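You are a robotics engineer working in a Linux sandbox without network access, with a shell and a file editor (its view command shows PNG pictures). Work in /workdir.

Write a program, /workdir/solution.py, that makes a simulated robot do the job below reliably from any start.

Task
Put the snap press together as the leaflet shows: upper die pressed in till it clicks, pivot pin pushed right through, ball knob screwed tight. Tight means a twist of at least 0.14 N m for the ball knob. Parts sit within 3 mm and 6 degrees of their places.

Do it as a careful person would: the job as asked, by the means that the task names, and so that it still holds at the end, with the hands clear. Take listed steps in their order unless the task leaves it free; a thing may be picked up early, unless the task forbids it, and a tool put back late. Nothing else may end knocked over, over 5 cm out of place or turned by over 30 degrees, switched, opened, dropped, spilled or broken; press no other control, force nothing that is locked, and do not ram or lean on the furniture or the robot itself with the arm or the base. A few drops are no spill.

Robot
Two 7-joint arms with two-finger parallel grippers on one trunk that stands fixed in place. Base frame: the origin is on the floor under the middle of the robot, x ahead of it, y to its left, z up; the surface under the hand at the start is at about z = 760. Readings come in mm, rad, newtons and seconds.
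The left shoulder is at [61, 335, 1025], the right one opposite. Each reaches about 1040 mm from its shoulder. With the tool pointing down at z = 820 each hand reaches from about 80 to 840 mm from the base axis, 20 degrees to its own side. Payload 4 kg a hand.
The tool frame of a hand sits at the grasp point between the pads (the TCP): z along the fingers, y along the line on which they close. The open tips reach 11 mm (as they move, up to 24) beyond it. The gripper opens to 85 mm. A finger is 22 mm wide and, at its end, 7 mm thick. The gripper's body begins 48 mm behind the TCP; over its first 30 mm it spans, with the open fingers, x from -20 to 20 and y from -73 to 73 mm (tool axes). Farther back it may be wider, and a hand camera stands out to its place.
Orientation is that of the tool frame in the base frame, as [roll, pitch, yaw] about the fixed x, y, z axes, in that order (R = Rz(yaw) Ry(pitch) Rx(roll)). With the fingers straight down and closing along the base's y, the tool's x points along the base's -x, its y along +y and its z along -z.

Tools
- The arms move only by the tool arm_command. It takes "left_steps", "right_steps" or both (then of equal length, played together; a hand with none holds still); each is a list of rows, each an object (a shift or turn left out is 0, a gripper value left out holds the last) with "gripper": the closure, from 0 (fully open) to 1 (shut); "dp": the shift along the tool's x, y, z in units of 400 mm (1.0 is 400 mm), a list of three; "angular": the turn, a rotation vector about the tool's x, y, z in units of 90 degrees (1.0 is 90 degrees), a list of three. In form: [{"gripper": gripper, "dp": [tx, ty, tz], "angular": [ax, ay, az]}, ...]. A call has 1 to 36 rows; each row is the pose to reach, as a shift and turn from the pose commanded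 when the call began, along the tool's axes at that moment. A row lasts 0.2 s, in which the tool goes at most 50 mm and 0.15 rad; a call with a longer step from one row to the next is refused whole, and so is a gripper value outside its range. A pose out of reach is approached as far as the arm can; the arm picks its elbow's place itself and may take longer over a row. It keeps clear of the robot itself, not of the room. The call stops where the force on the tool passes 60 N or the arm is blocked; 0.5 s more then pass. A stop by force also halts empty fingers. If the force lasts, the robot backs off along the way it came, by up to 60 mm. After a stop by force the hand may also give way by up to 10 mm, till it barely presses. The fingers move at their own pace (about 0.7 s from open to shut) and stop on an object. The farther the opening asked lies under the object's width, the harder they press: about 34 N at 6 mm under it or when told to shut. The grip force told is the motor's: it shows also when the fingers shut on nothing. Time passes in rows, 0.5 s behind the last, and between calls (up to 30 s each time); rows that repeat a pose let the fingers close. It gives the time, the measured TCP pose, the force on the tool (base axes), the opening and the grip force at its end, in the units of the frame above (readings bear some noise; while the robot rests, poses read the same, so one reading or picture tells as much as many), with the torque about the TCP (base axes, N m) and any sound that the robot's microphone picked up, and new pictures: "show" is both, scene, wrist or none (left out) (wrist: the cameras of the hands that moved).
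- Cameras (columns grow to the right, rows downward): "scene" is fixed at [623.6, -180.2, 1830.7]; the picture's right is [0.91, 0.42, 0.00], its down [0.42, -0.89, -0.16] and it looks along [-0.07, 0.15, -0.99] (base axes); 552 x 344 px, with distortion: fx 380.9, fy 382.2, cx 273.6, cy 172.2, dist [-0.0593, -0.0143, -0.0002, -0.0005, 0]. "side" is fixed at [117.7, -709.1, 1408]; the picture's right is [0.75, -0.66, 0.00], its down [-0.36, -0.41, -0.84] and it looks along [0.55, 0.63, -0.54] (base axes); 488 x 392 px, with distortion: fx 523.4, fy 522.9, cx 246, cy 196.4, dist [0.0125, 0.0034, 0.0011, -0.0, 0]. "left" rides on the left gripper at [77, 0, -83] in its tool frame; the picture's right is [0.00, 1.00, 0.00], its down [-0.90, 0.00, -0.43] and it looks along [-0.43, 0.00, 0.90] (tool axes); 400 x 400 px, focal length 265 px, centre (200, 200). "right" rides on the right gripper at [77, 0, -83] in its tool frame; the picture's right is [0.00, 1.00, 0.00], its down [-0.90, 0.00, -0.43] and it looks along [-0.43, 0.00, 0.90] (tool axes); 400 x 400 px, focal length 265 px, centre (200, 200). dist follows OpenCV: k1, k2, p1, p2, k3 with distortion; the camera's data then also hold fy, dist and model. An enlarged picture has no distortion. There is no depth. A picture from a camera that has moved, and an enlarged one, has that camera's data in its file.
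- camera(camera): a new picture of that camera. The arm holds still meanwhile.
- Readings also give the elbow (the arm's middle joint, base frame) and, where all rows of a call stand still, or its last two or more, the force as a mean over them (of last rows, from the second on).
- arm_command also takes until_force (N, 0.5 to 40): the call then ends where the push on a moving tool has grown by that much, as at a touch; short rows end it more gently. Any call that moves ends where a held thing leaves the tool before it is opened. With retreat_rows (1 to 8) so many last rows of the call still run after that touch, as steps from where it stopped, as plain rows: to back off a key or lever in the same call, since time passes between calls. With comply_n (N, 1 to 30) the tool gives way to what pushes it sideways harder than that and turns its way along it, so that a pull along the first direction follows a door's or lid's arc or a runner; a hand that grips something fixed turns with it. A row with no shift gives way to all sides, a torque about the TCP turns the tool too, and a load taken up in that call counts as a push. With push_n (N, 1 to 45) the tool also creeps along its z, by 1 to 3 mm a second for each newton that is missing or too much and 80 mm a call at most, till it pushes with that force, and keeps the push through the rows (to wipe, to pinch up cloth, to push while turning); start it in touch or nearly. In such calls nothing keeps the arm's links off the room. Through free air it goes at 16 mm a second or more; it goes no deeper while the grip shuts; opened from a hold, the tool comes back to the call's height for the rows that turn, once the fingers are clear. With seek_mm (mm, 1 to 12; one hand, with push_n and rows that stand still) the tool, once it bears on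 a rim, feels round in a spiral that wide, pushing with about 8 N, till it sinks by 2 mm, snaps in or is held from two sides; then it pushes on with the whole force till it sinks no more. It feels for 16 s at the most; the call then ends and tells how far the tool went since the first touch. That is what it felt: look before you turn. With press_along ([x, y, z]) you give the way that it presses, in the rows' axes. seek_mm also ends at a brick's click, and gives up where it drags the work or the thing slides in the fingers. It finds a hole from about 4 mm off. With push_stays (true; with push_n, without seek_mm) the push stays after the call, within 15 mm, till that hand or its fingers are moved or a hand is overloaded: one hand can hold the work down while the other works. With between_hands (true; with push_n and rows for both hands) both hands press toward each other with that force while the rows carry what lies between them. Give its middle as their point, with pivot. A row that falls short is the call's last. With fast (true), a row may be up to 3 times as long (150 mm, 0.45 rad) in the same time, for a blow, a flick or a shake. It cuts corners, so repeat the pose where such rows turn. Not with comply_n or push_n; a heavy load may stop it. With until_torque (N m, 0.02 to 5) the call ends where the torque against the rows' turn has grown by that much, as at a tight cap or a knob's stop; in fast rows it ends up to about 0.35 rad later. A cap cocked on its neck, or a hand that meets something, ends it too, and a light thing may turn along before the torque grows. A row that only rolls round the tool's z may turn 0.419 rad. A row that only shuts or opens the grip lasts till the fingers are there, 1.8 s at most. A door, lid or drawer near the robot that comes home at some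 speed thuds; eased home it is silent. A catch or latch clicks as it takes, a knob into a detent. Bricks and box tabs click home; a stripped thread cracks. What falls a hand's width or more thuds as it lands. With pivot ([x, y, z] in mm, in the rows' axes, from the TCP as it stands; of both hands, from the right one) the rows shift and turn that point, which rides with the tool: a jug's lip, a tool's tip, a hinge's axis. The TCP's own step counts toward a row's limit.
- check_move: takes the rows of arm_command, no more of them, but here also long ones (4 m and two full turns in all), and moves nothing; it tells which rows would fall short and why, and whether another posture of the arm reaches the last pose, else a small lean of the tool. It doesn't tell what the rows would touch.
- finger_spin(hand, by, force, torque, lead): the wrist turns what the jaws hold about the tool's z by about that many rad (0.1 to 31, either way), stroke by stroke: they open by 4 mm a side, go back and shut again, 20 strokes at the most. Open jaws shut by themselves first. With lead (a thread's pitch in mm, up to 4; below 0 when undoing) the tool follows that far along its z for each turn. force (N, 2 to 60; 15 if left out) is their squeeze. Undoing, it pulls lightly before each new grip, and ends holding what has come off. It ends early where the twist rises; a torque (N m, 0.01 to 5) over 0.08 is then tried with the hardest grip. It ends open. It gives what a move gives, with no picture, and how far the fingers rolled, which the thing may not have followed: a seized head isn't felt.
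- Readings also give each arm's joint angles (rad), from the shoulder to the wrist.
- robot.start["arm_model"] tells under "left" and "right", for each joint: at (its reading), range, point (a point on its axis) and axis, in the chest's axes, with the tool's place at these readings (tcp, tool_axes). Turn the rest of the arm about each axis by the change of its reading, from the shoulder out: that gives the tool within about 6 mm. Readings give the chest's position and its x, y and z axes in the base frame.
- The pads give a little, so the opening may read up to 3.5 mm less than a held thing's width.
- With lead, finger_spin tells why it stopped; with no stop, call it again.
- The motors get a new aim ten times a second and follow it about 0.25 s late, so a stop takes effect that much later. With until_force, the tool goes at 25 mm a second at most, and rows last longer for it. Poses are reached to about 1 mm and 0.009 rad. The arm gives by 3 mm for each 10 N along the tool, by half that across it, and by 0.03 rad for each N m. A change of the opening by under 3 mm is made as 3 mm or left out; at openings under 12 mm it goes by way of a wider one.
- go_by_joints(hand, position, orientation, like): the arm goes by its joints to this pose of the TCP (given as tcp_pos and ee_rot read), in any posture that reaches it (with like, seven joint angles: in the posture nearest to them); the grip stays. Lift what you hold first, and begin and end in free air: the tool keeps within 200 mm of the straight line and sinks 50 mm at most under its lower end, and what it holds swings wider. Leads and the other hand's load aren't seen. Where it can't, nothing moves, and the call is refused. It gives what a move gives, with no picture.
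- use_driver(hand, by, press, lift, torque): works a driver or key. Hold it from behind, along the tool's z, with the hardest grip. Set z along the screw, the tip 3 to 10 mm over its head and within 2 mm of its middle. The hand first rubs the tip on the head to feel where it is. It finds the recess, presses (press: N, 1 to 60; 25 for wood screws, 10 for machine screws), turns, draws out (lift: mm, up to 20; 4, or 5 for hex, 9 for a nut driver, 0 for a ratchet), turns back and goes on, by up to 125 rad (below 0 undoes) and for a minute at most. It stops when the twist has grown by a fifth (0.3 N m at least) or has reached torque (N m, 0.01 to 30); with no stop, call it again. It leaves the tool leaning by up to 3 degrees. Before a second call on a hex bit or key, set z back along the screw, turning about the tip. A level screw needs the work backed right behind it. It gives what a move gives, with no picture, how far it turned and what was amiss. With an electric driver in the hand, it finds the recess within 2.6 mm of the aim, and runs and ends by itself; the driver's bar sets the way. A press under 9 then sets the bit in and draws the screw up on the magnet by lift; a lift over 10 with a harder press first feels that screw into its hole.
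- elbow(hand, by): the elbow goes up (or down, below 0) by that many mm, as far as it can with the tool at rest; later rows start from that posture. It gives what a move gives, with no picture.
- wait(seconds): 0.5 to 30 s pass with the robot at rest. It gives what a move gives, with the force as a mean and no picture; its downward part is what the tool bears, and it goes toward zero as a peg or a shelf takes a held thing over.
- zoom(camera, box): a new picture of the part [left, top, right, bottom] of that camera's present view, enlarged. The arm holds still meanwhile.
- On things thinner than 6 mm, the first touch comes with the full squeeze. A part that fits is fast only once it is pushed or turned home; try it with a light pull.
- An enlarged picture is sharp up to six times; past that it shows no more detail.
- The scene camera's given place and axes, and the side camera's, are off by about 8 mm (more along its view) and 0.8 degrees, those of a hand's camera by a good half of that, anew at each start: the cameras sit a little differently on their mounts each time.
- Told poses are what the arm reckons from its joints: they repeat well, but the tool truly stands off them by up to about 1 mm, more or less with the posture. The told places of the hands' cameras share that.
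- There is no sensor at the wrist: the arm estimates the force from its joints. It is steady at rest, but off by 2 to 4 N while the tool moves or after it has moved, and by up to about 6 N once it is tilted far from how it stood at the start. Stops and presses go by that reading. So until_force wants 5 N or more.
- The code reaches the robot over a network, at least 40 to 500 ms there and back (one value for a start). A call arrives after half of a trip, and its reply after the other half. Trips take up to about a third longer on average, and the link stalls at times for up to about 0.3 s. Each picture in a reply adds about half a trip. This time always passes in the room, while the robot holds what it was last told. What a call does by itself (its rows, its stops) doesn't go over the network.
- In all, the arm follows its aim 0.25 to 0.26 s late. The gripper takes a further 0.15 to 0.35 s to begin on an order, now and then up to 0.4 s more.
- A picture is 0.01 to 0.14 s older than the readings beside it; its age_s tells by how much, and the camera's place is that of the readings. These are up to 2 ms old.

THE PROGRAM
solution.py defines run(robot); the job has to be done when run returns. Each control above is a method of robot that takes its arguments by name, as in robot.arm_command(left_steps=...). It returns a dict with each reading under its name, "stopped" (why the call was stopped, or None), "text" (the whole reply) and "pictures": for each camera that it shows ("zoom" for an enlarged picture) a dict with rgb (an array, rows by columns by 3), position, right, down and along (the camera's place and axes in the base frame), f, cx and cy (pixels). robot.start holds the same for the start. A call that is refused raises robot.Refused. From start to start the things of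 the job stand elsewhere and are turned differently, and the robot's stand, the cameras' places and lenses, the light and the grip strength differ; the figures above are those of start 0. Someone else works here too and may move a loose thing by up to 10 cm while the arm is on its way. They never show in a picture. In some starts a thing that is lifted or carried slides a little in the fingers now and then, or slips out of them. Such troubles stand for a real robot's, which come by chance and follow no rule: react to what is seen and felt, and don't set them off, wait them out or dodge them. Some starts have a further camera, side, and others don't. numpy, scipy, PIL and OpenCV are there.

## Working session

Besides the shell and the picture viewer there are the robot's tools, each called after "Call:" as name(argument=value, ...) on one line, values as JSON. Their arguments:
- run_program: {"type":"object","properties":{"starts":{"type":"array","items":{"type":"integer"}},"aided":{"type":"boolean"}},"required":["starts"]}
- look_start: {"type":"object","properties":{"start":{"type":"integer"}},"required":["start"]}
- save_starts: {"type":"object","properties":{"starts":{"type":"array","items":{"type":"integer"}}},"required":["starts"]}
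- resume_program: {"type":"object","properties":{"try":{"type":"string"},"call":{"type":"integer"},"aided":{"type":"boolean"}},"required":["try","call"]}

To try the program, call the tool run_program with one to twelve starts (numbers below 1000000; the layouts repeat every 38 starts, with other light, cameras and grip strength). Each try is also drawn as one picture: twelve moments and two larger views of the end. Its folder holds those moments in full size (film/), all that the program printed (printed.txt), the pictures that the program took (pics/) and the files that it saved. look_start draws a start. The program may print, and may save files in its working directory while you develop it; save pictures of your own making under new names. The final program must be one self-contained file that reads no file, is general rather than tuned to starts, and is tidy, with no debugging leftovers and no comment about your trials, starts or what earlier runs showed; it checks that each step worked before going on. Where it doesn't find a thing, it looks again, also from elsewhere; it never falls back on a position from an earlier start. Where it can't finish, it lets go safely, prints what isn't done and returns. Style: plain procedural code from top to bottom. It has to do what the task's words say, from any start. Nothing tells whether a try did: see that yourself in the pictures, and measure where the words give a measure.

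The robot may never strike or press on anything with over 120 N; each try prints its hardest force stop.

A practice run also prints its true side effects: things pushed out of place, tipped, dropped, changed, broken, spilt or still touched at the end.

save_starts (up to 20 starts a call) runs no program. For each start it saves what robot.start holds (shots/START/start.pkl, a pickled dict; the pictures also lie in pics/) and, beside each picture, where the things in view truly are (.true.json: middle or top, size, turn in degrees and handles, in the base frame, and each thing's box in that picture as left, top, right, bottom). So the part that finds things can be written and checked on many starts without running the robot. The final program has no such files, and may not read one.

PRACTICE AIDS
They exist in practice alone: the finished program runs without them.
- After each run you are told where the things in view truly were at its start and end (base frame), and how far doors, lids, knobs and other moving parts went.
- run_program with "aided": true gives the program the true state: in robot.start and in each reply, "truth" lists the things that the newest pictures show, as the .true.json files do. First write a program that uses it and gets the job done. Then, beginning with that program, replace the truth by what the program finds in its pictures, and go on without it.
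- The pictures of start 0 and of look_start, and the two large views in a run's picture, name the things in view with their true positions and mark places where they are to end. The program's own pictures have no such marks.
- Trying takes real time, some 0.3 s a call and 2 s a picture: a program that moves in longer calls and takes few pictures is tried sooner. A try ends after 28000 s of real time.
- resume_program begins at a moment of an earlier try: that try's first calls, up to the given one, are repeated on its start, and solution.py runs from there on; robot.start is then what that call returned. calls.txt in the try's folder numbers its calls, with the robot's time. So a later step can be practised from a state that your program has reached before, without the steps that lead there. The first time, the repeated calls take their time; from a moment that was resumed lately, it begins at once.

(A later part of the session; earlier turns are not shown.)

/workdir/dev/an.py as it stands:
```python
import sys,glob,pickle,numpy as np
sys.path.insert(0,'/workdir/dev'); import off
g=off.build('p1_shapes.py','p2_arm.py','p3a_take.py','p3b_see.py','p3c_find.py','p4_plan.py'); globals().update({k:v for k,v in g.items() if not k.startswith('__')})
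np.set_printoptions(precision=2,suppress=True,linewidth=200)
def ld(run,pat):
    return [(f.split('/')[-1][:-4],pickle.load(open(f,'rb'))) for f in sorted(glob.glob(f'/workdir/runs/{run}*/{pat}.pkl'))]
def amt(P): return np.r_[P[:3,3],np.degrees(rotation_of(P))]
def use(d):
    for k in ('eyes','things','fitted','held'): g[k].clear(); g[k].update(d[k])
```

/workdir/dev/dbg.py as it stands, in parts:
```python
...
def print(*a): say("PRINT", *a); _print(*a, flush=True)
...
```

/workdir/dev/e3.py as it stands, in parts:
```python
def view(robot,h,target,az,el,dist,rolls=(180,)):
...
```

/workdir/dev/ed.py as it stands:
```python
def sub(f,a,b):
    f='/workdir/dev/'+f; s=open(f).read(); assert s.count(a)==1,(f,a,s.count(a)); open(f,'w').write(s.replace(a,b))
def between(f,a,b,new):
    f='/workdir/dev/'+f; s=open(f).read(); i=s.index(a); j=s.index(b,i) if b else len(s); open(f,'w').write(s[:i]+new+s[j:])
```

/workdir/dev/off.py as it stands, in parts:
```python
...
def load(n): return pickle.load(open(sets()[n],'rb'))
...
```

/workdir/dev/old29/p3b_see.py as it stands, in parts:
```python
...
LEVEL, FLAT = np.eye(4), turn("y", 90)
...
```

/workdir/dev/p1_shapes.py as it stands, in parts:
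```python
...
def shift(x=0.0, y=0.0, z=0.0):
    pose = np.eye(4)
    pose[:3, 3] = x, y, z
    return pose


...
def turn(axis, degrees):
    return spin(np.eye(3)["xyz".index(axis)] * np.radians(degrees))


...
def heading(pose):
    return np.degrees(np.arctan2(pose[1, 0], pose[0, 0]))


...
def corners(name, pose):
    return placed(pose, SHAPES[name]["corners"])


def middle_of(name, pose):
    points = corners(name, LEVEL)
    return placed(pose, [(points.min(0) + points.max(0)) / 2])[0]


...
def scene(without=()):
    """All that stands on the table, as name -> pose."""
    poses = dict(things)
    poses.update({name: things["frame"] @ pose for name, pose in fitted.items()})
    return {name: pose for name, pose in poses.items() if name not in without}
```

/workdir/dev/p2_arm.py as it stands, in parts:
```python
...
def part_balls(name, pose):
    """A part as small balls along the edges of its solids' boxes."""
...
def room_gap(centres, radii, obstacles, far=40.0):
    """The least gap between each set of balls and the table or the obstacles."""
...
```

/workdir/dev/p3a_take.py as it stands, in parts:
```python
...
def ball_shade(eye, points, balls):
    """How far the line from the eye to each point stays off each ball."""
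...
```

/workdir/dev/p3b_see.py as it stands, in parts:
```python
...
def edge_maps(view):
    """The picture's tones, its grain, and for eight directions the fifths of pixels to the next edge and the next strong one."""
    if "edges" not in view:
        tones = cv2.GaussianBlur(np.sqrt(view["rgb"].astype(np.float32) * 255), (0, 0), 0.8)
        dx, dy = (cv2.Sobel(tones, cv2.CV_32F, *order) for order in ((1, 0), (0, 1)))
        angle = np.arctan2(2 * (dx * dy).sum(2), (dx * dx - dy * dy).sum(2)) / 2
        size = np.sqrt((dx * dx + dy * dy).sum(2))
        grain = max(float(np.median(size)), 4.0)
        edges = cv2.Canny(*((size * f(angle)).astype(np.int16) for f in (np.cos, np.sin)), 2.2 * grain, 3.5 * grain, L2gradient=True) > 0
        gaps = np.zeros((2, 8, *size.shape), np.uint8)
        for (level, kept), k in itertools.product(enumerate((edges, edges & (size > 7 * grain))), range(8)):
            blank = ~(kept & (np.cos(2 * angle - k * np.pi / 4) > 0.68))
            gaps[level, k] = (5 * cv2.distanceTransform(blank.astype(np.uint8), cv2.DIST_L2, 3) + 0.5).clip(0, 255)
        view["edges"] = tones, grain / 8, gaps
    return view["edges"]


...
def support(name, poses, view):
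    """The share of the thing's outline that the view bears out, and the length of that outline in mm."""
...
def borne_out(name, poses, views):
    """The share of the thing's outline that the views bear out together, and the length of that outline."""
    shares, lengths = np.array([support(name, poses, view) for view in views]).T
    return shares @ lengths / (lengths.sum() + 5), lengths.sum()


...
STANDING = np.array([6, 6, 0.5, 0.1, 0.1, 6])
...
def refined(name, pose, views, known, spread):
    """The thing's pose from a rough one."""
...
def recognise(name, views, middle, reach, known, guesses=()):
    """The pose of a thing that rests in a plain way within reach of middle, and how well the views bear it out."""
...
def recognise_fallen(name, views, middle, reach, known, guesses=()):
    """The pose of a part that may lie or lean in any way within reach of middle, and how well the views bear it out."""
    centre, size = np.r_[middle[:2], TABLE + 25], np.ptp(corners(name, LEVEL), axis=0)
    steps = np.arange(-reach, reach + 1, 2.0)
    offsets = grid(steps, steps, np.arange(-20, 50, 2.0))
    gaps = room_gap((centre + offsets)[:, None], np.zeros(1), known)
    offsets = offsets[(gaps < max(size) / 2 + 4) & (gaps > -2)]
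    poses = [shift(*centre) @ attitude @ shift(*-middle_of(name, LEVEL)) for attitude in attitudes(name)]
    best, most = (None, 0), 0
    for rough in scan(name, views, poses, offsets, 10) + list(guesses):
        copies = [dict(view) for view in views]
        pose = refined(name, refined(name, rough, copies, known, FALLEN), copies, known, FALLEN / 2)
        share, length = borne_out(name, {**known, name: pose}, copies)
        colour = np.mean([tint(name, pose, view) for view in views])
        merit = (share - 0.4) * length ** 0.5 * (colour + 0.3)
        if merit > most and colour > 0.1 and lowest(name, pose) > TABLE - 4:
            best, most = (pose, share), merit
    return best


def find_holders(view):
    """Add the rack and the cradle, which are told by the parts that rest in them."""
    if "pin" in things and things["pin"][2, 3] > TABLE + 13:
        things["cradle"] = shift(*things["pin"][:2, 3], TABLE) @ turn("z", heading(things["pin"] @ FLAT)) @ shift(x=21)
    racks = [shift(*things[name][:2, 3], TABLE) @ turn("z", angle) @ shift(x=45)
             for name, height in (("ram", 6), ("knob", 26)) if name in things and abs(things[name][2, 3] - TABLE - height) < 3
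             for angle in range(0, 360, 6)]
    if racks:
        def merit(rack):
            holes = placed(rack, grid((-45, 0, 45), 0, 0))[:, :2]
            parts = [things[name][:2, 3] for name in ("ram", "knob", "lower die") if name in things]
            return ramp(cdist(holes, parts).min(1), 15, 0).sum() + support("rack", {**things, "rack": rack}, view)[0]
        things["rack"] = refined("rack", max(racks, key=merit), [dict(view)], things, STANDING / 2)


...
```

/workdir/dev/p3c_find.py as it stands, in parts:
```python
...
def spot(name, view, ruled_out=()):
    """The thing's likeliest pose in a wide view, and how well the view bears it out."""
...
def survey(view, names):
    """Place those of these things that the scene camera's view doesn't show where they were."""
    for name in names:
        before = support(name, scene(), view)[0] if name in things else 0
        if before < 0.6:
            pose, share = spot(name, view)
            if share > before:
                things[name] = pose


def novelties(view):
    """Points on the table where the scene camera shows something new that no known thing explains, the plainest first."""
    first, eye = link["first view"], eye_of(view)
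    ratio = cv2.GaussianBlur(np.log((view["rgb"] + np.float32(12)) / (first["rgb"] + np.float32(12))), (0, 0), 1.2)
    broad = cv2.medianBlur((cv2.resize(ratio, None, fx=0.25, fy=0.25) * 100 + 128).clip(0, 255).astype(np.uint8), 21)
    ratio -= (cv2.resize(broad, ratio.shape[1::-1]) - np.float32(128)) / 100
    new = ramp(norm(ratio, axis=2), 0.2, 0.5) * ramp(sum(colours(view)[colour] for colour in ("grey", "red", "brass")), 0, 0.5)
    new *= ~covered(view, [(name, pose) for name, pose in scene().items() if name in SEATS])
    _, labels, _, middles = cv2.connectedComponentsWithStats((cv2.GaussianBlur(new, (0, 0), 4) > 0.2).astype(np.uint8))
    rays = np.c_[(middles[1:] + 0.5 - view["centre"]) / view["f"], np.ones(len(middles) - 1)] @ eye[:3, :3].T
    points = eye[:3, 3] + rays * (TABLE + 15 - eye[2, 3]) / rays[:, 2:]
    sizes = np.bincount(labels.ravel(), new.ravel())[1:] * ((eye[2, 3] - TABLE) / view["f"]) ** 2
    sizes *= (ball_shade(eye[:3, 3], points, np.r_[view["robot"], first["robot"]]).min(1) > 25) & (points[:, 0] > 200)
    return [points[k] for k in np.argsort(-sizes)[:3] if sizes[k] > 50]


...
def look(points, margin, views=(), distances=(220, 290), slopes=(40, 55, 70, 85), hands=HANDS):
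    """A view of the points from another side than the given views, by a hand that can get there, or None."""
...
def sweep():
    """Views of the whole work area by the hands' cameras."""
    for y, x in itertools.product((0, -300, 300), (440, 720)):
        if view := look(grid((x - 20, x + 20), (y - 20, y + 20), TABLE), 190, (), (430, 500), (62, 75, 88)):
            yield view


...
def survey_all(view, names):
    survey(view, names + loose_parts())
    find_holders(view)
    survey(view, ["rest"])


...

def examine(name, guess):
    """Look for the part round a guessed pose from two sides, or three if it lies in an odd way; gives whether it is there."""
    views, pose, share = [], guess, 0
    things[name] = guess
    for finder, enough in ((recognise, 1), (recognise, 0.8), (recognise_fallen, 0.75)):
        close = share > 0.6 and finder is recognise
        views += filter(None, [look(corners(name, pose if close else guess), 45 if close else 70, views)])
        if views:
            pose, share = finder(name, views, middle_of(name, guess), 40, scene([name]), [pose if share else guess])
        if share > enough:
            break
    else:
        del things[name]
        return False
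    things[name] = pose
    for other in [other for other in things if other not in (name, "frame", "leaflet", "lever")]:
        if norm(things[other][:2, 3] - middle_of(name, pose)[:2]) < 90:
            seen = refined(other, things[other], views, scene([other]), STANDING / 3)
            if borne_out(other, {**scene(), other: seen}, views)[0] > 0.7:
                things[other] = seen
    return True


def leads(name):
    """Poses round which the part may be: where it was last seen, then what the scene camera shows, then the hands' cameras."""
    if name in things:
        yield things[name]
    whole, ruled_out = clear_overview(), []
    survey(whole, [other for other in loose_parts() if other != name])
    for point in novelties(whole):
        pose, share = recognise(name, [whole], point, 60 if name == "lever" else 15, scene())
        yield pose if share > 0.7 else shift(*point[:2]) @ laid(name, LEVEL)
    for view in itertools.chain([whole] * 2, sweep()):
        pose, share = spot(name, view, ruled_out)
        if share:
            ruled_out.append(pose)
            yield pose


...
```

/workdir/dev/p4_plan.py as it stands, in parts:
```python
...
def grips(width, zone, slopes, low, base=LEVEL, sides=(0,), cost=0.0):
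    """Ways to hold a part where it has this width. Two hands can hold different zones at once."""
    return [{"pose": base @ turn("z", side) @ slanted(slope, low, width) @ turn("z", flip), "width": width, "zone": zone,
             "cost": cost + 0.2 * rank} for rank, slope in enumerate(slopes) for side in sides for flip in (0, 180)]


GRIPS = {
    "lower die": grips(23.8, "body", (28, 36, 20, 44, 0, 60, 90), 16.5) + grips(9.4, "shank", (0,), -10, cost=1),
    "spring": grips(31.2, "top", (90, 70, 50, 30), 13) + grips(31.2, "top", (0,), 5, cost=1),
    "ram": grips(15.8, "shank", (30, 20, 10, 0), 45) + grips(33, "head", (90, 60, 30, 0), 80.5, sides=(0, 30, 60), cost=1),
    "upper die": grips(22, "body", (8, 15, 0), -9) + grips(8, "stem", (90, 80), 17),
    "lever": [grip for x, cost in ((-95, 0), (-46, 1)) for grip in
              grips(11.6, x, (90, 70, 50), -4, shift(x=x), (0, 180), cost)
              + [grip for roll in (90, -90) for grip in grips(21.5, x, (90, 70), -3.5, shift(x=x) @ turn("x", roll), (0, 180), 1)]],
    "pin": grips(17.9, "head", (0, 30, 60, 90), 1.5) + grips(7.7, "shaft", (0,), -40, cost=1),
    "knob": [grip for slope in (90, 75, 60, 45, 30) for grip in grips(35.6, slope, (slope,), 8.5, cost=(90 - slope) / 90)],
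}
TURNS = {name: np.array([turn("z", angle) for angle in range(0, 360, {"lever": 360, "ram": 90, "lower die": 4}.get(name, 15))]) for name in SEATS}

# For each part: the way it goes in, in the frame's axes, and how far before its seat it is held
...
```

```bash
cd /workdir; for s in 50 55; do echo == $s; grep -n "PRINT\|REFUSED\|STOPPED\|TEXT" runs/034_start$s/log.txt | cut -c1-200 | head -40; done
```

```text
== 50
21:[149 344s] PRINT spring: the fingers missed the spring
66:[485 858s]  STOPPED go_by_joints stopped (left hand): the held thing left the tool; the commanded pose is now the measured one
67:[485 858s] PRINT upper die: the upper die slipped out of the fingers
92:[642 1149s]  TEXT heard: snap
125:[851 1478s]  STOPPED go_by_joints stopped (right hand): the held thing left the tool; the commanded pose is now the measured one
126:[851 1478s]  TEXT heard: thud
127:[851 1478s] PRINT knob: the knob slipped out of the fingers
163:[1053 1960s]  STOPPED arm_command stopped in row 26 (left hand): the held thing left the tool; the commanded pose is now the measured one
164:[1054 1961s] PRINT tightening: the fingers lost the knob
187:[1153 2099s]  STOPPED arm_command stopped in row 15 (left hand): the held thing left the tool; the commanded pose is now the measured one
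188:[1154 2101s] PRINT tightening: the fingers lost the knob
209:[1211 2191s]  STOPPED arm_command stopped in row 15 (left hand): the held thing left the tool; the commanded pose is now the measured one
210:[1212 2192s] PRINT tightening: the fingers lost the knob
231:[1260 2265s]  STOPPED arm_command stopped in row 15 (left hand): the held thing left the tool; the commanded pose is now the measured one
232:[1261 2266s] PRINT tightening: the fingers lost the knob
253:[1317 2353s]  STOPPED arm_command stopped in row 15 (left hand): the held thing left the tool; the commanded pose is now the measured one
254:[1318 2354s] PRINT tightening: the fingers lost the knob
261:[1356 2409s]  REFUSED go_by_joints it found no way there; nothing moved
262:[1356 2409s]  REFUSED go_by_joints it found no way there; nothing moved
263:[1356 2409s]  REFUSED go_by_joints it found no way there; nothing moved
264:[1356 2409s]  REFUSED go_by_joints it found no way there; nothing moved
266:[1356 2409s] PRINT tightening: the right arm found no way
273:[1394 2465s]  REFUSED go_by_joints it found no way there; nothing moved
274:[1394 2466s]  REFUSED go_by_joints it found no way there; nothing moved
275:[1394 2466s]  REFUSED go_by_joints it found no way there; nothing moved
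276:[1394 2466s]  REFUSED go_by_joints it found no way there; nothing moved
278:[1394 2466s] PRINT tightening: the right arm found no way
279:[1398 2473s] PRINT Not done: tightening the knob.
== 55
13:[91 281s]  STOPPED arm_command stopped in row 5 (left hand): the held thing left the tool; the commanded pose is now the measured one
14:[91 281s] PRINT lower die: the lower die slipped out of the fingers
69:[552 1082s] PRINT ram: the ram isn't in its place
73:[578 1125s] PRINT ram: the spring isn't in its place
101:[684 1307s] PRINT spring: the spring was not found
134:[808 1490s] PRINT spring: the spring was not found
163:[915 1656s] PRINT spring: the spring was not found
188:[1011 1798s] PRINT spring: the spring was not found
213:[1104 1928s] PRINT spring: the spring was not found
238:[1203 2062s] PRINT spring: the spring was not found
240:[1223 2097s]  TEXT heard: thud
242:[1235 2118s] PRINT spring: the frame isn't where it was
243:[1242 2130s] PRINT Not done: spring, ram, upper die, lever, pin, knob, tightening the knob.
```

```bash
cd /workdir; sed -n 48,80p runs/034_start55/log.txt | cut -c1-260; echo; sed -n 150,190p runs/034_start50/log.txt | grep -v strokes | cut -c1-260; ls runs/034_start55 | head -50 | tr '\n' ' '
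```

```text
[372 762s]  ease l went 4.0 short 3.63 F [ 0.6  -2.18  2.4 ]
[378 776s]  ease l went 1.3 short 6.35 F [-2.26 -1.93  3.1 ]
[384 791s]  ease l went 1.5 short 6.22 F [-1.75 -2.46  3.9 ]
[390 803s]  ease l went 4.9 short 3.65 F [-1.13 -0.97  1.3 ]
[396 815s]  ease l went 1.8 short 6.24 F [-0.9  -1.79  4.6 ]
[418 860s]  v12_m_ram moved [-0.8   0.03  1.42] [-2.1  0.3  3.9] sup [0.99 0.77 0.76] [0.9  0.82 0.88] frame moved [0.1 0.3] 
[430 880s]  ease l went 4.3 short 4.19 F [ 0.17 -1.71  3.3 ]
[436 890s]  ease l went 4.1 short 3.89 F [-1.85 -2.63  4.9 ]
[442 899s]  ease l went 3.9 short 4.10 F [-0.17 -0.71  3.6 ]
[448 906s]  ease l went 4.1 short 3.96 F [-1.62 -2.64  1.7 ]
[454 914s]  ease l went 3.9 short 4.10 F [ 1.67 -2.11  4.7 ]
[460 924s]  ease l went 2.6 short 4.30 F [-0.26 -3.08  1.9 ]
[466 933s]  ease l went 4.1 short 4.40 F [ 0.83 -2.78  2.5 ]
[472 943s]  ease l went 5.1 short 3.87 F [-0.04 -1.48  3.1 ]
[478 953s]  ease l went 3.4 short 4.33 F [ 0.93 -1.8   4.6 ]
[484 962s]  ease l went 3.9 short 3.90 F [-1.62 -2.64  1.8 ]
[490 972s]  ease l went 5.2 short 3.83 F [-0.69 -1.22  3.3 ]
[496 984s]  ease l went 4.1 short 4.01 F [ 0.12 -0.99  3.3 ]
[517 1026s]  v13_m_ram moved [-0.36  0.04 -0.07] [-1.8  0.1  2.3] sup [0.98 0.9  0.9 ] [0.96 0.88 0.89] frame moved [-0.2 -0. ] 
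[540 1063s]  v14_m_ram None sup [0.08 0.26] [0.51 0.84] frame moved [0. 0.] 
[552 1082s]  v15_m_ram None sup [0.11 0.26 0.38 0.16] [0.51 0.84 0.78 0.77] frame moved [0. 0.] 
[552 1082s] PRINT ram: the ram isn't in its place
[552 1082s] ===== recover
[565 1106s]  v16_m_spring moved [ 0.52 -3.35 -4.38] [ 0.7  1.4 -0. ] sup [0.64 0.69] [0.78 0.83] frame moved [-0.3  0.6] 
[578 1125s]  v17_m_spring moved [ 0.8  -3.02 -4.35] [1.4 1.2 0. ] sup [0.61 0.65 0.67 0.61] [0.78 0.83 0.85 0.8 ] frame moved [-0.2 -0.4] 
[578 1125s] PRINT ram: the spring isn't in its place
[578 1125s] ===== recover
[597 1156s]  v18_m_lowerdie moved [ 0.89  0.69 -0.12] [ 0.6 -0.5  0. ] sup [0.99 1.  ] [0.95 0.97] frame moved [0.4 0.5] 
[597 1156s]  check lower die -0.62 d[ 0.5  -0.17 -0.62] tilt[-0.4 -0.4] yaw 0.4 truth [642.0, -154.0, 801.0] y-115.0 t0
[597 1156s] ===== spring
[603 1166s]  v19_r_spring [ 645.7 -153.4  925.2] z[0.04 0.   1.  ] sup 0.55 truth [645.0, -157.0, 931.0] y87.0 t11
[608 1180s]  v20_r_spring [ 645.4 -156.4  930. ] z[ 0.12 -0.15  0.98] sup 0.61 truth [645.0, -157.0, 931.0] y87.0 t11
[608 1180s]  examine spring [ 643. -156.  923.] False

[995 1687s]  last_look left knob [1.47 0.31 0.32]
[1018 1772s]  stroke 90/4.5 twist 0.13 ard: snapheard: thud
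[1052 1951s]  stroke 90/4.5 twist 0.18 ard: snapheard: thud
[1053 1960s]  STOPPED arm_command stopped in row 26 (left hand): the held thing left the tool; the commanded pose is now the measured one
[1054 1961s] PRINT tightening: the fingers lost the knob
[1054 1961s] ===== recover
[1079 1993s]  v43_m_knob moved [ 0.51  6.38 -1.52] [-1.6 -0.2  0.1] sup [1. 1.] [0.93 0.  ] frame moved [0.8 0.1] lever d[-0.77 -0.1  -0.12] tilt[-0.  -0.4] yaw -2.1 [0.8  0.99]
[1079 1993s]  check knob 0.59 d[ 0.31 -0.62  0.59] tilt[-0.2  2.1] yaw 2.4 truth [566.0, -70.0, 997.0] y104.0 t0
[1079 1993s] ===== finish
[1095 2012s]  v44_m_pin moved [-1.22 -0.29  2.95] [ 0.6 -1.3  0. ] sup [1. 1.] [0.98 0.91] frame moved [0.3 1.2] lever d[-0.77 -0.1  -0.12] tilt[-0.  -0.4] yaw -2.1 [0.98 0.84]
[1095 2012s]  check pin 4.32 d[-0.17 -0.95  4.32] tilt[ 0.1 -1.2] yaw -0.2 truth [715.0, 39.0, 968.0] y37.0 t92
[1133 2065s]  v45_m_pin moved [-0.11 -0.47  0.05] [0.7 0.  0. ] sup [1. 1.] [0.98 0.91] frame moved [-0.2  0.3] lever d[-0.77 -0.1  -0.12] tilt[-0.  -0.4] yaw -2.1 [0.97 0.86]
[1133 2065s]  check pin 0.09 d[ 0.27 -0.5   0.09] tilt[ 0.1 -0.7] yaw -0.0 truth [712.0, 43.0, 968.0] y40.0 t91
[1137 2070s]  last_look left knob [ 1.51 -0.41  0.28]
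[1153 2099s]  STOPPED arm_command stopped in row 15 (left hand): the held thing left the tool; the commanded pose is now the measured one
[1154 2101s] PRINT tightening: the fingers lost the knob
[1154 2101s] ===== recover
[1176 2140s]  v46_m_knob moved [ 0.82  6.07 -1.58] [-1.3  0.2 -0. ] sup [0.99 1.  ] [0.93 0.  ] frame moved [ 0.6 -0.2] lever d[-0.46 -0.25  0.05] tilt[-0.   0.3] yaw -2.1 [0.87 0.98]
calls.txt film film.png log.txt pics printed.txt solution.py state_1011.pkl state_103.pkl state_1030.pkl state_1104.pkl state_1127.pkl state_1203.pkl state_182.pkl state_264.pkl state_552.pkl state_578.pkl state_597.pkl state_64.pkl state_684.pkl state_705.pkl state_808.pkl state_829.pkl state_91.pkl state_915.pkl state_935.pkl v01_survey.jpg v01_survey.pkl v02_survey.jpg v02_survey.pkl v03_r_lowerdie.jpg v03_r_lowerdie.pkl v04_r_lowerdie.jpg v04_r_lowerdie.pkl v05_m_lowerdie.jpg v05_m_lowerdie.pkl v06_m_lowerdie.jpg v06_m_lowerdie.pkl v07_r_spring.jpg v07_r_spring.pkl v08_m_spring.jpg v08_m_spring.pkl v09_m_spring.jpg v09_m_spring.pkl v100_r_spring.jpg v100_r_spring.pkl v101_r_spring.jpg v101_r_spring.pkl v102_r_spring.jpg v102_r_spring.pkl 
```

```bash
cd /workdir; grep -n "r_knob\|PRINT\|examine knob" runs/034_start52/log.txt | cut -c1-170 | head -24; grep -n "seek\|  on " runs/038_start51/log.txt | cut -c1-200 | head -20; grep -n "r_knob" runs/034_start50/log.txt | cut -c1-170
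```

```text
12:[95 288s] PRINT lower die: the fingers missed the lower die
20:[134 365s] PRINT lower die: the right arm was stopped on its way
51:[330 700s] PRINT ram: the ram slipped out of the fingers
62:[374 775s] PRINT ram: the ram slipped out of the fingers
147:[980 1933s]  v30_r_knob None truth [713.0, -80.0, 777.0] y-128.0 t97
148:[983 1938s]  v31_r_knob None truth [713.0, -80.0, 777.0] y-128.0 t97
149:[988 1946s]  v32_r_knob None truth [713.0, -80.0, 777.0] y-128.0 t97
150:[988 1946s]  examine knob [636.  99. 778.] False
153:[1012 1972s]  v34_r_knob [712.6 -80.6 778.4] z[0. 0. 1.] sup 0.85 truth [713.0, -80.0, 777.0] y-128.0 t97
154:[1012 1972s]  examine knob [714. -89. 778.] True
155:[1012 1972s] PRINT knob: no hand can take the knob where it is
160:[1043 2013s]  v36_r_knob [712.1 -80.9 778.3] z[0. 0. 1.] sup 0.81 truth [713.0, -80.0, 777.0] y-128.0 t97
161:[1043 2013s]  examine knob [713. -81. 778.] True
162:[1043 2013s] PRINT knob: no hand can take the knob where it is
167:[1064 2051s]  v38_r_knob [712.5 -80.2 778.3] z[-0.  0.  1.] sup 0.78 truth [713.0, -80.0, 777.0] y-128.0 t97
168:[1073 2069s]  v39_r_knob [713.1 -80.6 777.8] z[-0.27  0.96 -0.1 ] sup 0.95 truth [713.0, -80.0, 777.0] y-128.0 t97
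169:[1073 2069s]  examine knob [712. -81. 778.] True
170:[1073 2069s] PRINT knob: no hand can take the knob where it is
175:[1101 2115s]  v41_r_knob [712.2 -80.8 777.6] z[-0.3   0.95 -0.1 ] sup 0.98 truth [713.0, -80.0, 777.0] y-128.0 t97
176:[1101 2115s]  examine knob [713. -81. 778.] True
177:[1101 2115s] PRINT knob: no hand can take the knob where it is
182:[1128 2151s]  v43_r_knob [712.1 -80.7 777.7] z[-0.3   0.95 -0.1 ] sup 0.97 truth [713.0, -80.0, 777.0] y-128.0 t97
183:[1128 2151s]  examine knob [712. -81. 778.] True
184:[1128 2152s] PRINT knob: no hand can take the knob where it is
52:[468 320s]    seek 2 [  1.2   -0.37 -12.02] [-0.15  1.11  3.7 ] stopped in row 2 (left hand): it sank and bears again, or is held from
53:[469 322s]    on [  0.61  -0.2  -11.37] [ 0.83 -1.54  0.5 ]
56:[474 346s]    seek 2 [  1.02   0.02 -13.1 ] [-0.25 -1.09  1.6 ] stopped in row 2 (left hand): it sank and bears again, or is held from
57:[475 348s]    on [  0.48  -0.06 -11.64] [ 1.69 -0.38 -2.3 ]
59:[478 386s]    seek 2 [-0.27 -0.89 -2.77] [ 0.89  2.17 10.9 ] None
62:[484 406s]    seek 2 [  0.75   0.36 -12.2 ] [-0.2   2.31  5.3 ] stopped in row 2 (left hand): it sank and bears again, or is held from
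63:[485 408s]    on [  0.77  -0.15 -11.71] [-1.36  0.96  2.4 ]
66:[490 427s]    seek 3 [  1.11  -0.08 -11.88] [-0.49  2.53  3.5 ] stopped in row 2 (left hand): it sank and bears again, or is held from
67:[491 431s]    on [  0.42   0.4  -11.38] [ 0.6  -0.13 -0.2 ]
70:[494 444s]    seek 3 [  0.11   0.44 -12.08] [1.3  0.14 4.8 ] stopped in row 2 (left hand): it sank and bears again, or is held from
71:[495 446s]    on [  0.35  -0.47 -11.74] [ 0.08 -0.4   4.1 ]
74:[498 463s]    seek 3 [  0.67   0.47 -12.5 ] [0.7  2.27 5.5 ] stopped in row 2 (left hand): it sank and bears again, or is held from
75:[499 465s]    on [  0.46  -0.33 -11.41] [ 2.09 -0.29  1.1 ]
78:[502 478s]    seek 3 [  0.79  -0.32 -12.24] [0.34 0.99 6.2 ] stopped in row 2 (left hand): it sank and bears again, or is held from
79:[503 480s]    on [  0.51  -0.25 -11.64] [1.06 1.35 2.4 ]
120:[818 1444s]  v32_r_knob [611.3 120.5 804.5] z[0. 0. 1.] sup 0.96 truth [612.0, 121.0, 804.0] y-83.0 t0
132:[877 1513s]  v34_r_knob None truth [508.0, -205.0, 777.0] y-76.0 t64
133:[880 1517s]  v35_r_knob None truth [508.0, -205.0, 777.0] y-76.0 t64
134:[886 1529s]  v36_r_knob None truth [508.0, -205.0, 777.0] y-76.0 t64
138:[909 1558s]  v38_r_knob [ 507.8 -204.1  778.1] z[ 0. -0.  1.] sup 0.76 truth [508.0, -205.0, 777.0] y-76.0 t64
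139:[914 1566s]  v39_r_knob [ 508.3 -204.8  776.8] z[-0.85  0.21  0.48] sup 0.96 truth [508.0, -205.0, 777.0] y-76.0 t64
```

```bash
cd /workdir/dev; cat > /tmp/t1.py <<'E'
import sys; sys.path.insert(0,'/workdir/dev')
from an import *
import cv2
S=pickle.load(open('/workdir/runs/034_start52/state_1043.pkl','rb'))
for k,p in S['things'].items(): print(k, middle_of(k,p).round(), round(heading(p)))
d=ld('034_start52','v39_r_knob')[0][1]
ims=[cv2.imread('/workdir/runs/034_start52/v39_r_knob.jpg')]
cv2.imwrite('/tmp/a.png',cv2.resize(ims[0],None,fx=0.6,fy=0.6))
# survey shares in all runs
for r in (50,51,52,53,54,55,56,57,76,79):
    d=ld(f'034_start{r}','v02_survey')[0][1]; use(d); v=d['views'][0]
    print(r,' '.join('%s %.2f'%(n[:3],support(n,d['poses'],v)[0]) for n in d['poses']))
E
python3 /tmp/t1.py
```

```text
frame [ 567. -108.  872.] 50
leaflet [835.  -6. 892.] -104
rack [634. 139. 773.] -101
rest [ 378. -271.  768.] 73
knob [712. -81. 778.] 0
50 fra 0.93 lea 0.40 kno 0.00 low 1.00 lev 0.93 ram 0.83 spr 0.79 pin 0.86 upp 0.90 cra 0.84 rac 0.56 res 0.85
51 fra 0.93 lea 0.73 kno 0.00 low 1.00 lev 0.73 ram 0.90 spr 0.88 pin 0.95 upp 1.00 cra 0.61 rac 0.96 res 0.94
52 fra 0.79 lea 0.48 kno 0.00 low 1.00 lev 0.78 ram 0.73 spr 0.76 pin 0.70 upp 0.85 rac 0.34 res 0.59
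53 fra 0.92 lea 0.78 kno 0.00 low 0.91 lev 0.91 ram 0.87 spr 0.91 pin 0.88 upp 0.90 cra 0.77 rac 0.92 res 0.86
54 fra 0.84 lea 0.84 kno 1.00 low 0.96 lev 0.90 ram 0.92 spr 0.92 pin 0.87 upp 1.00 cra 0.74 rac 0.91 res 0.90
55 fra 0.92 lea 0.95 kno 0.00 low 0.97 lev 0.91 ram 0.85 spr 0.71 pin 0.87 upp 1.00 cra 0.62 rac 0.88 res 0.75
56 fra 0.80 lea 0.72 kno 0.00 low 0.96 lev 0.72 ram 0.80 spr 0.73 pin 0.47 rac 0.44 res 0.75
57 fra 0.82 lea 0.77 kno 1.00 low 0.93 lev 0.82 ram 1.00 spr 0.95 pin 0.80 upp 1.00 cra 0.65 rac 0.80 res 0.75
76 fra 0.89 lea 0.98 kno 0.00 low 0.91 lev 0.98 ram 0.90 spr 0.76 pin 0.89 upp 1.00 cra 0.65 rac 0.81 res 0.88
79 fra 0.93 lea 0.90 kno 0.00 low 0.86 lev 0.94 ram 0.79 spr 0.90 pin 0.80 upp 0.88 rac 0.79 res 0.61
```

View /tmp/a.png

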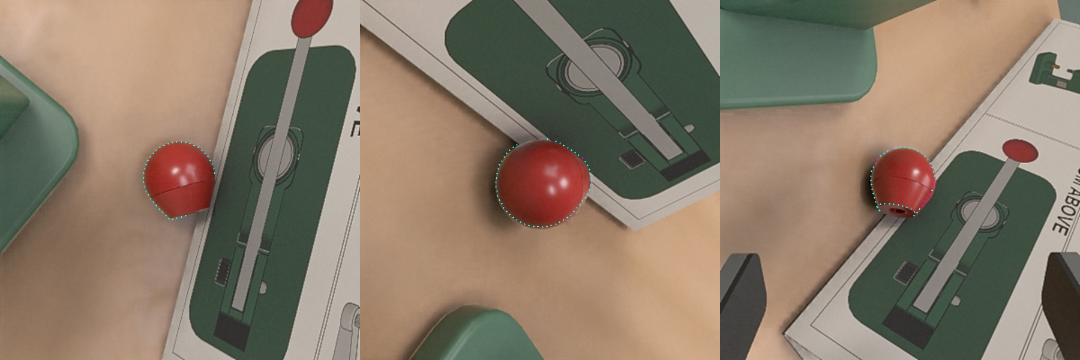

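```bash
cd /workdir/dev; mkdir -p old38; cp p*.py dbg.py old38/; cat > /tmp/e1.py <<'E'
import sys; sys.path.insert(0,'/workdir/dev')
from ed import *
# --- seeing
sub('p3b_see.py','gaps[level, k] = (5 * cv2.distanceTransform(blank.astype(np.uint8), cv2.DIST_L2, 3) + 0.5).clip(0, 255)',
 'gaps[level, k] = 5 * cv2.distanceTransform(blank.astype(np.uint8), cv2.DIST_L2, 3).clip(0, 50) + 0.5')
sub('p3b_see.py','centre, size = np.r_[middle[:2], TABLE + 25], np.ptp','centre, size = np.r_[middle[:2], max(TABLE + 25, middle[2] - 30)], np.ptp')
between('p3b_see.py','def find_holders(view):','    racks = [','''def add_cradle():
    """Add the cradle, which is told by the pin that lies level in it."""
    if "pin" in things and abs(things["pin"][2, 3] - TABLE - 17.7) < 4 and abs(things["pin"][2, 2]) < 0.1:
        cradle = shift(*things["pin"][:2, 3], TABLE) @ turn("z", heading(things["pin"] @ FLAT)) @ shift(x=21)
        if norm((cradle - things.get("cradle", cradle))[:3, 3]) < 40:
            things["cradle"] = cradle


def add_rack(view):
    """Add the rack, which is told by the parts that stand in it."""
''')
sub('p3c_find.py','''            if share > before:
                things[name] = pose''','''            if share > max(before, 0.55 * (name in SEATS)):
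                things[name] = pose''')
sub('p3c_find.py','''    find_holders(view)
    survey(view, ["rest"])''','''    add_cradle()
    add_rack(view)
    survey(view, ["knob", "rest"])''')
sub('p3c_find.py','''    sizes *= (ball_shade(eye[:3, 3], points, np.r_[view["robot"], first["robot"]]).min(1) > 25) & (points[:, 0] > 200)''',
'''    sizes *= ball_shade(eye[:3, 3], points, np.r_[view["robot"], first["robot"]]).min(1) > 25
    sizes *= cdist(points, WORK_AREA).min(1) < 200''')
between('p3c_find.py','def examine(name, guess):','def leads(name):','''def update_neighbours(name, views):
    """Correct what stands round the part by these views of it."""
    balls = part_balls(name, things[name])
    for other in [other for other in things if other not in (name, "frame", "lever")]:
        if room_gap(balls[:, :3], balls[:, 3], {other: things[other]}, 70) < 70:
            known = scene([other])
            if other in SEATS:
                seen, share = recognise(other, views, middle_of(other, things[other]), 20, known, [things[other]])
            else:
                seen = refined(other, things[other], views, known, STANDING / 2)
                share = borne_out(other, {**known, other: seen}, views)[0]
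            if share > 0.7:
                things[other] = seen
    add_cradle()


def examine(name, guess):
    """Look for the part round a guessed pose from two sides, or three if it lies in an odd way; gives whether it is there."""
    views, pose, share = [], guess, 0
    things[name] = guess
    for finder, enough in ((recognise, 1), (recognise, 0.92 if name == "knob" else 0.8), (recognise_fallen, 0.75)):
        close = share > 0.6 and finder is recognise
        views += filter(None, [look(corners(name, pose if close else guess), 45 if close else 70, views)])
        if views:
            pose, share = finder(name, views, middle_of(name, guess), 40, scene([name]), [pose if share else guess])
        if share > enough:
            things[name] = pose
            update_neighbours(name, views)
            return True
    del things[name]
    return False


''')
sub('p3c_find.py','''    for view in itertools.chain([whole] * 2, sweep()):
        pose, share = spot(name, view, ruled_out)
''','''    for view in itertools.chain([whole] * 2, sweep()):
        pose, share = spot(name, view, ruled_out)
''')
# --- grips
sub('p4_plan.py','''GRIPS = {
    "lower die": grips(23.8, "body", (28, 36, 20, 44, 0, 60, 90), 16.5) + grips(9.4, "shank", (0,), -10, cost=1),''',
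'''def pinches(width, zone, z, slopes, depth=4.5):
    """Makeshift grips for a part that lies awkwardly: the fingertips reach only depth past its axis, at z."""
    return [grip for slope in slopes for grip in grips(width, zone, (0,), -11, shift(z=z) @ turn("y", slope) @ shift(x=depth - 6.5), cost=6)]


GRIPS = {
    "lower die": grips(23.8, "body", (28, 36, 20, 44, 0, 60, 90), 16.5) + grips(9.4, "shank", (0,), -10, cost=1)
    + pinches(23.8, "body", 23, (-90, -55, -20, 15)),''')
between('p4_plan.py','    "ram": grips(15.8','    "lever": [grip','''    "ram": grips(15.8, "shank", (30, 20, 10, 0), 45) + grips(33, "head", (90, 60, 30, 0), 80.5, sides=(0, 30, 60), cost=1)
    + pinches(15.8, "end", 18, (-90, -60, -30, 0, 30)),
    "upper die": grips(22, "body", (8, 15, 0), -9) + grips(8, "stem", (90, 80), 17) + pinches(22, "body", 7, range(-90, 91, 30)),
''')
between('p4_plan.py','    "pin": grips(17.9','}\nTURNS','''    "pin": grips(17.9, "head", (0, 30, 60, 90), 1.5) + grips(7.7, "shaft", (0,), -40, cost=1)
    + pinches(17.9, "head", 6, range(-60, 61, 30)) + pinches(7.7, "shaft", -29, range(-90, 31, 30), 3.5),
    "knob": [grip for slope in (90, 75, 60, 45, 30) for grip in grips(35.6, slope, (slope,), 8.5, cost=(90 - slope) / 90)]
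    + [grip for slope in range(-90, 91, 20) for grip in pinches(35.6, slope, 19, (slope,), 7)],
''')
E
python3 /tmp/e1.py; grep -n "SPARE\b" p4_plan.py | head -3
```

```text
5:SPARE = 8.5                # how much wider than a part the jaws are opened
64:    return hand_balls(grip["width"] + SPARE), shut, np.r_[shut, part_balls(name, inv(grip["pose"]))]
174:                          for balls, back in ((hand_balls(wide), 0), (hand_balls(wide + SPARE), 0), (hand_balls(wide + SPARE), 20))])
```

```bash
cd /workdir/dev; cat > /tmp/t2.py <<'E'
import sys; sys.path.insert(0,'/workdir/dev')
from an import *
import json,cv2,re,os
for r in (50,51,57,79):
    log=open(f'/workdir/runs/034_start{r}/log.txt').read().split('\n')
    print(r,[ (l.split()[0][1:],l.split()[3]) for l in log if 'frame_given' in l][:12])
print(sorted(os.listdir('/workdir/runs/034_start51/pics'))[-6:])
print(open(sorted(glob.glob('/workdir/runs/034_start51/pics/*.json'))[-1]).read()[:500])
print(open('/workdir/runs/034_start51/calls.txt').read()[-600:])
E
python3 /tmp/t2.py
```

```text
50 [('792', '-0.63'), ('794', '-1.41'), ('796', '-0.76'), ('798', '-0.50')]
51 [('652', '-0.33'), ('654', '-0.50'), ('656', '1.40'), ('658', '2.08')]
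57 [('1022', '2.16'), ('1024', '-2.50'), ('1026', '-3.01'), ('1028', '-3.46'), ('1047', '0.26'), ('1069', '-1.96'), ('1071', '1.13'), ('1142', '1.81'), ('1144', '1.63'), ('1146', '-1.68'), ('1168', '1.95'), ('1191', '1.62')]
79 [('1107', '-0.71'), ('1109', '-0.89'), ('1130', '-1.34'), ('1132', '-1.27'), ('1155', '-0.80'), ('1157', '-0.74'), ('1248', '-2.36'), ('1250', '-4.66'), ('1273', '-2.39'), ('1275', '-3.94'), ('1299', '-6.94'), ('1301', '-4.89')]
['904_zoom.json', '904_zoom.png', '934_zoom.json', '934_zoom.png', '937_zoom.json', '937_zoom.png']
{"position": [621.0, -62.9, 1132.4], "right": [0.4337, -0.7522, 0.4961], "down": [-0.8665, -0.4992, 0.0008], "along": [0.2469, -0.4302, -0.8683], "f": 768.8, "cx": 209.9, "cy": 207.5, "age_s": 0.032}
7 1581.2 s arm_command
858 1582.0 s arm_command
859 1582.7 s arm_command
860 1585.0 s arm_command
861 1586.6 s arm_command
862 1588.3 s go_by_joints
863 1590.2 s go_by_joints
864 1591.8 s go_by_joints
865 1593.5 s go_by_joints
866 1595.3 s go_by_joints
867 1597.1 s go_by_joints
868 1599.1 s arm_command
869 1601.1 s go_by_joints
870 1603.2 s go_by_joints
871 1604.4 s go_by_joints
872 1605.8 s go_by_joints
873 1605.8 s zoom
874 1608.4 s go_by_joints
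875 1610.8 s go_by_joints
876 1610.8 s zoom
877 1613.9 s go_by_joints
878 1615.6 s go_by_joints
879 1617.4 s go_by_joints
880 1619.1 s go_by_joints
```

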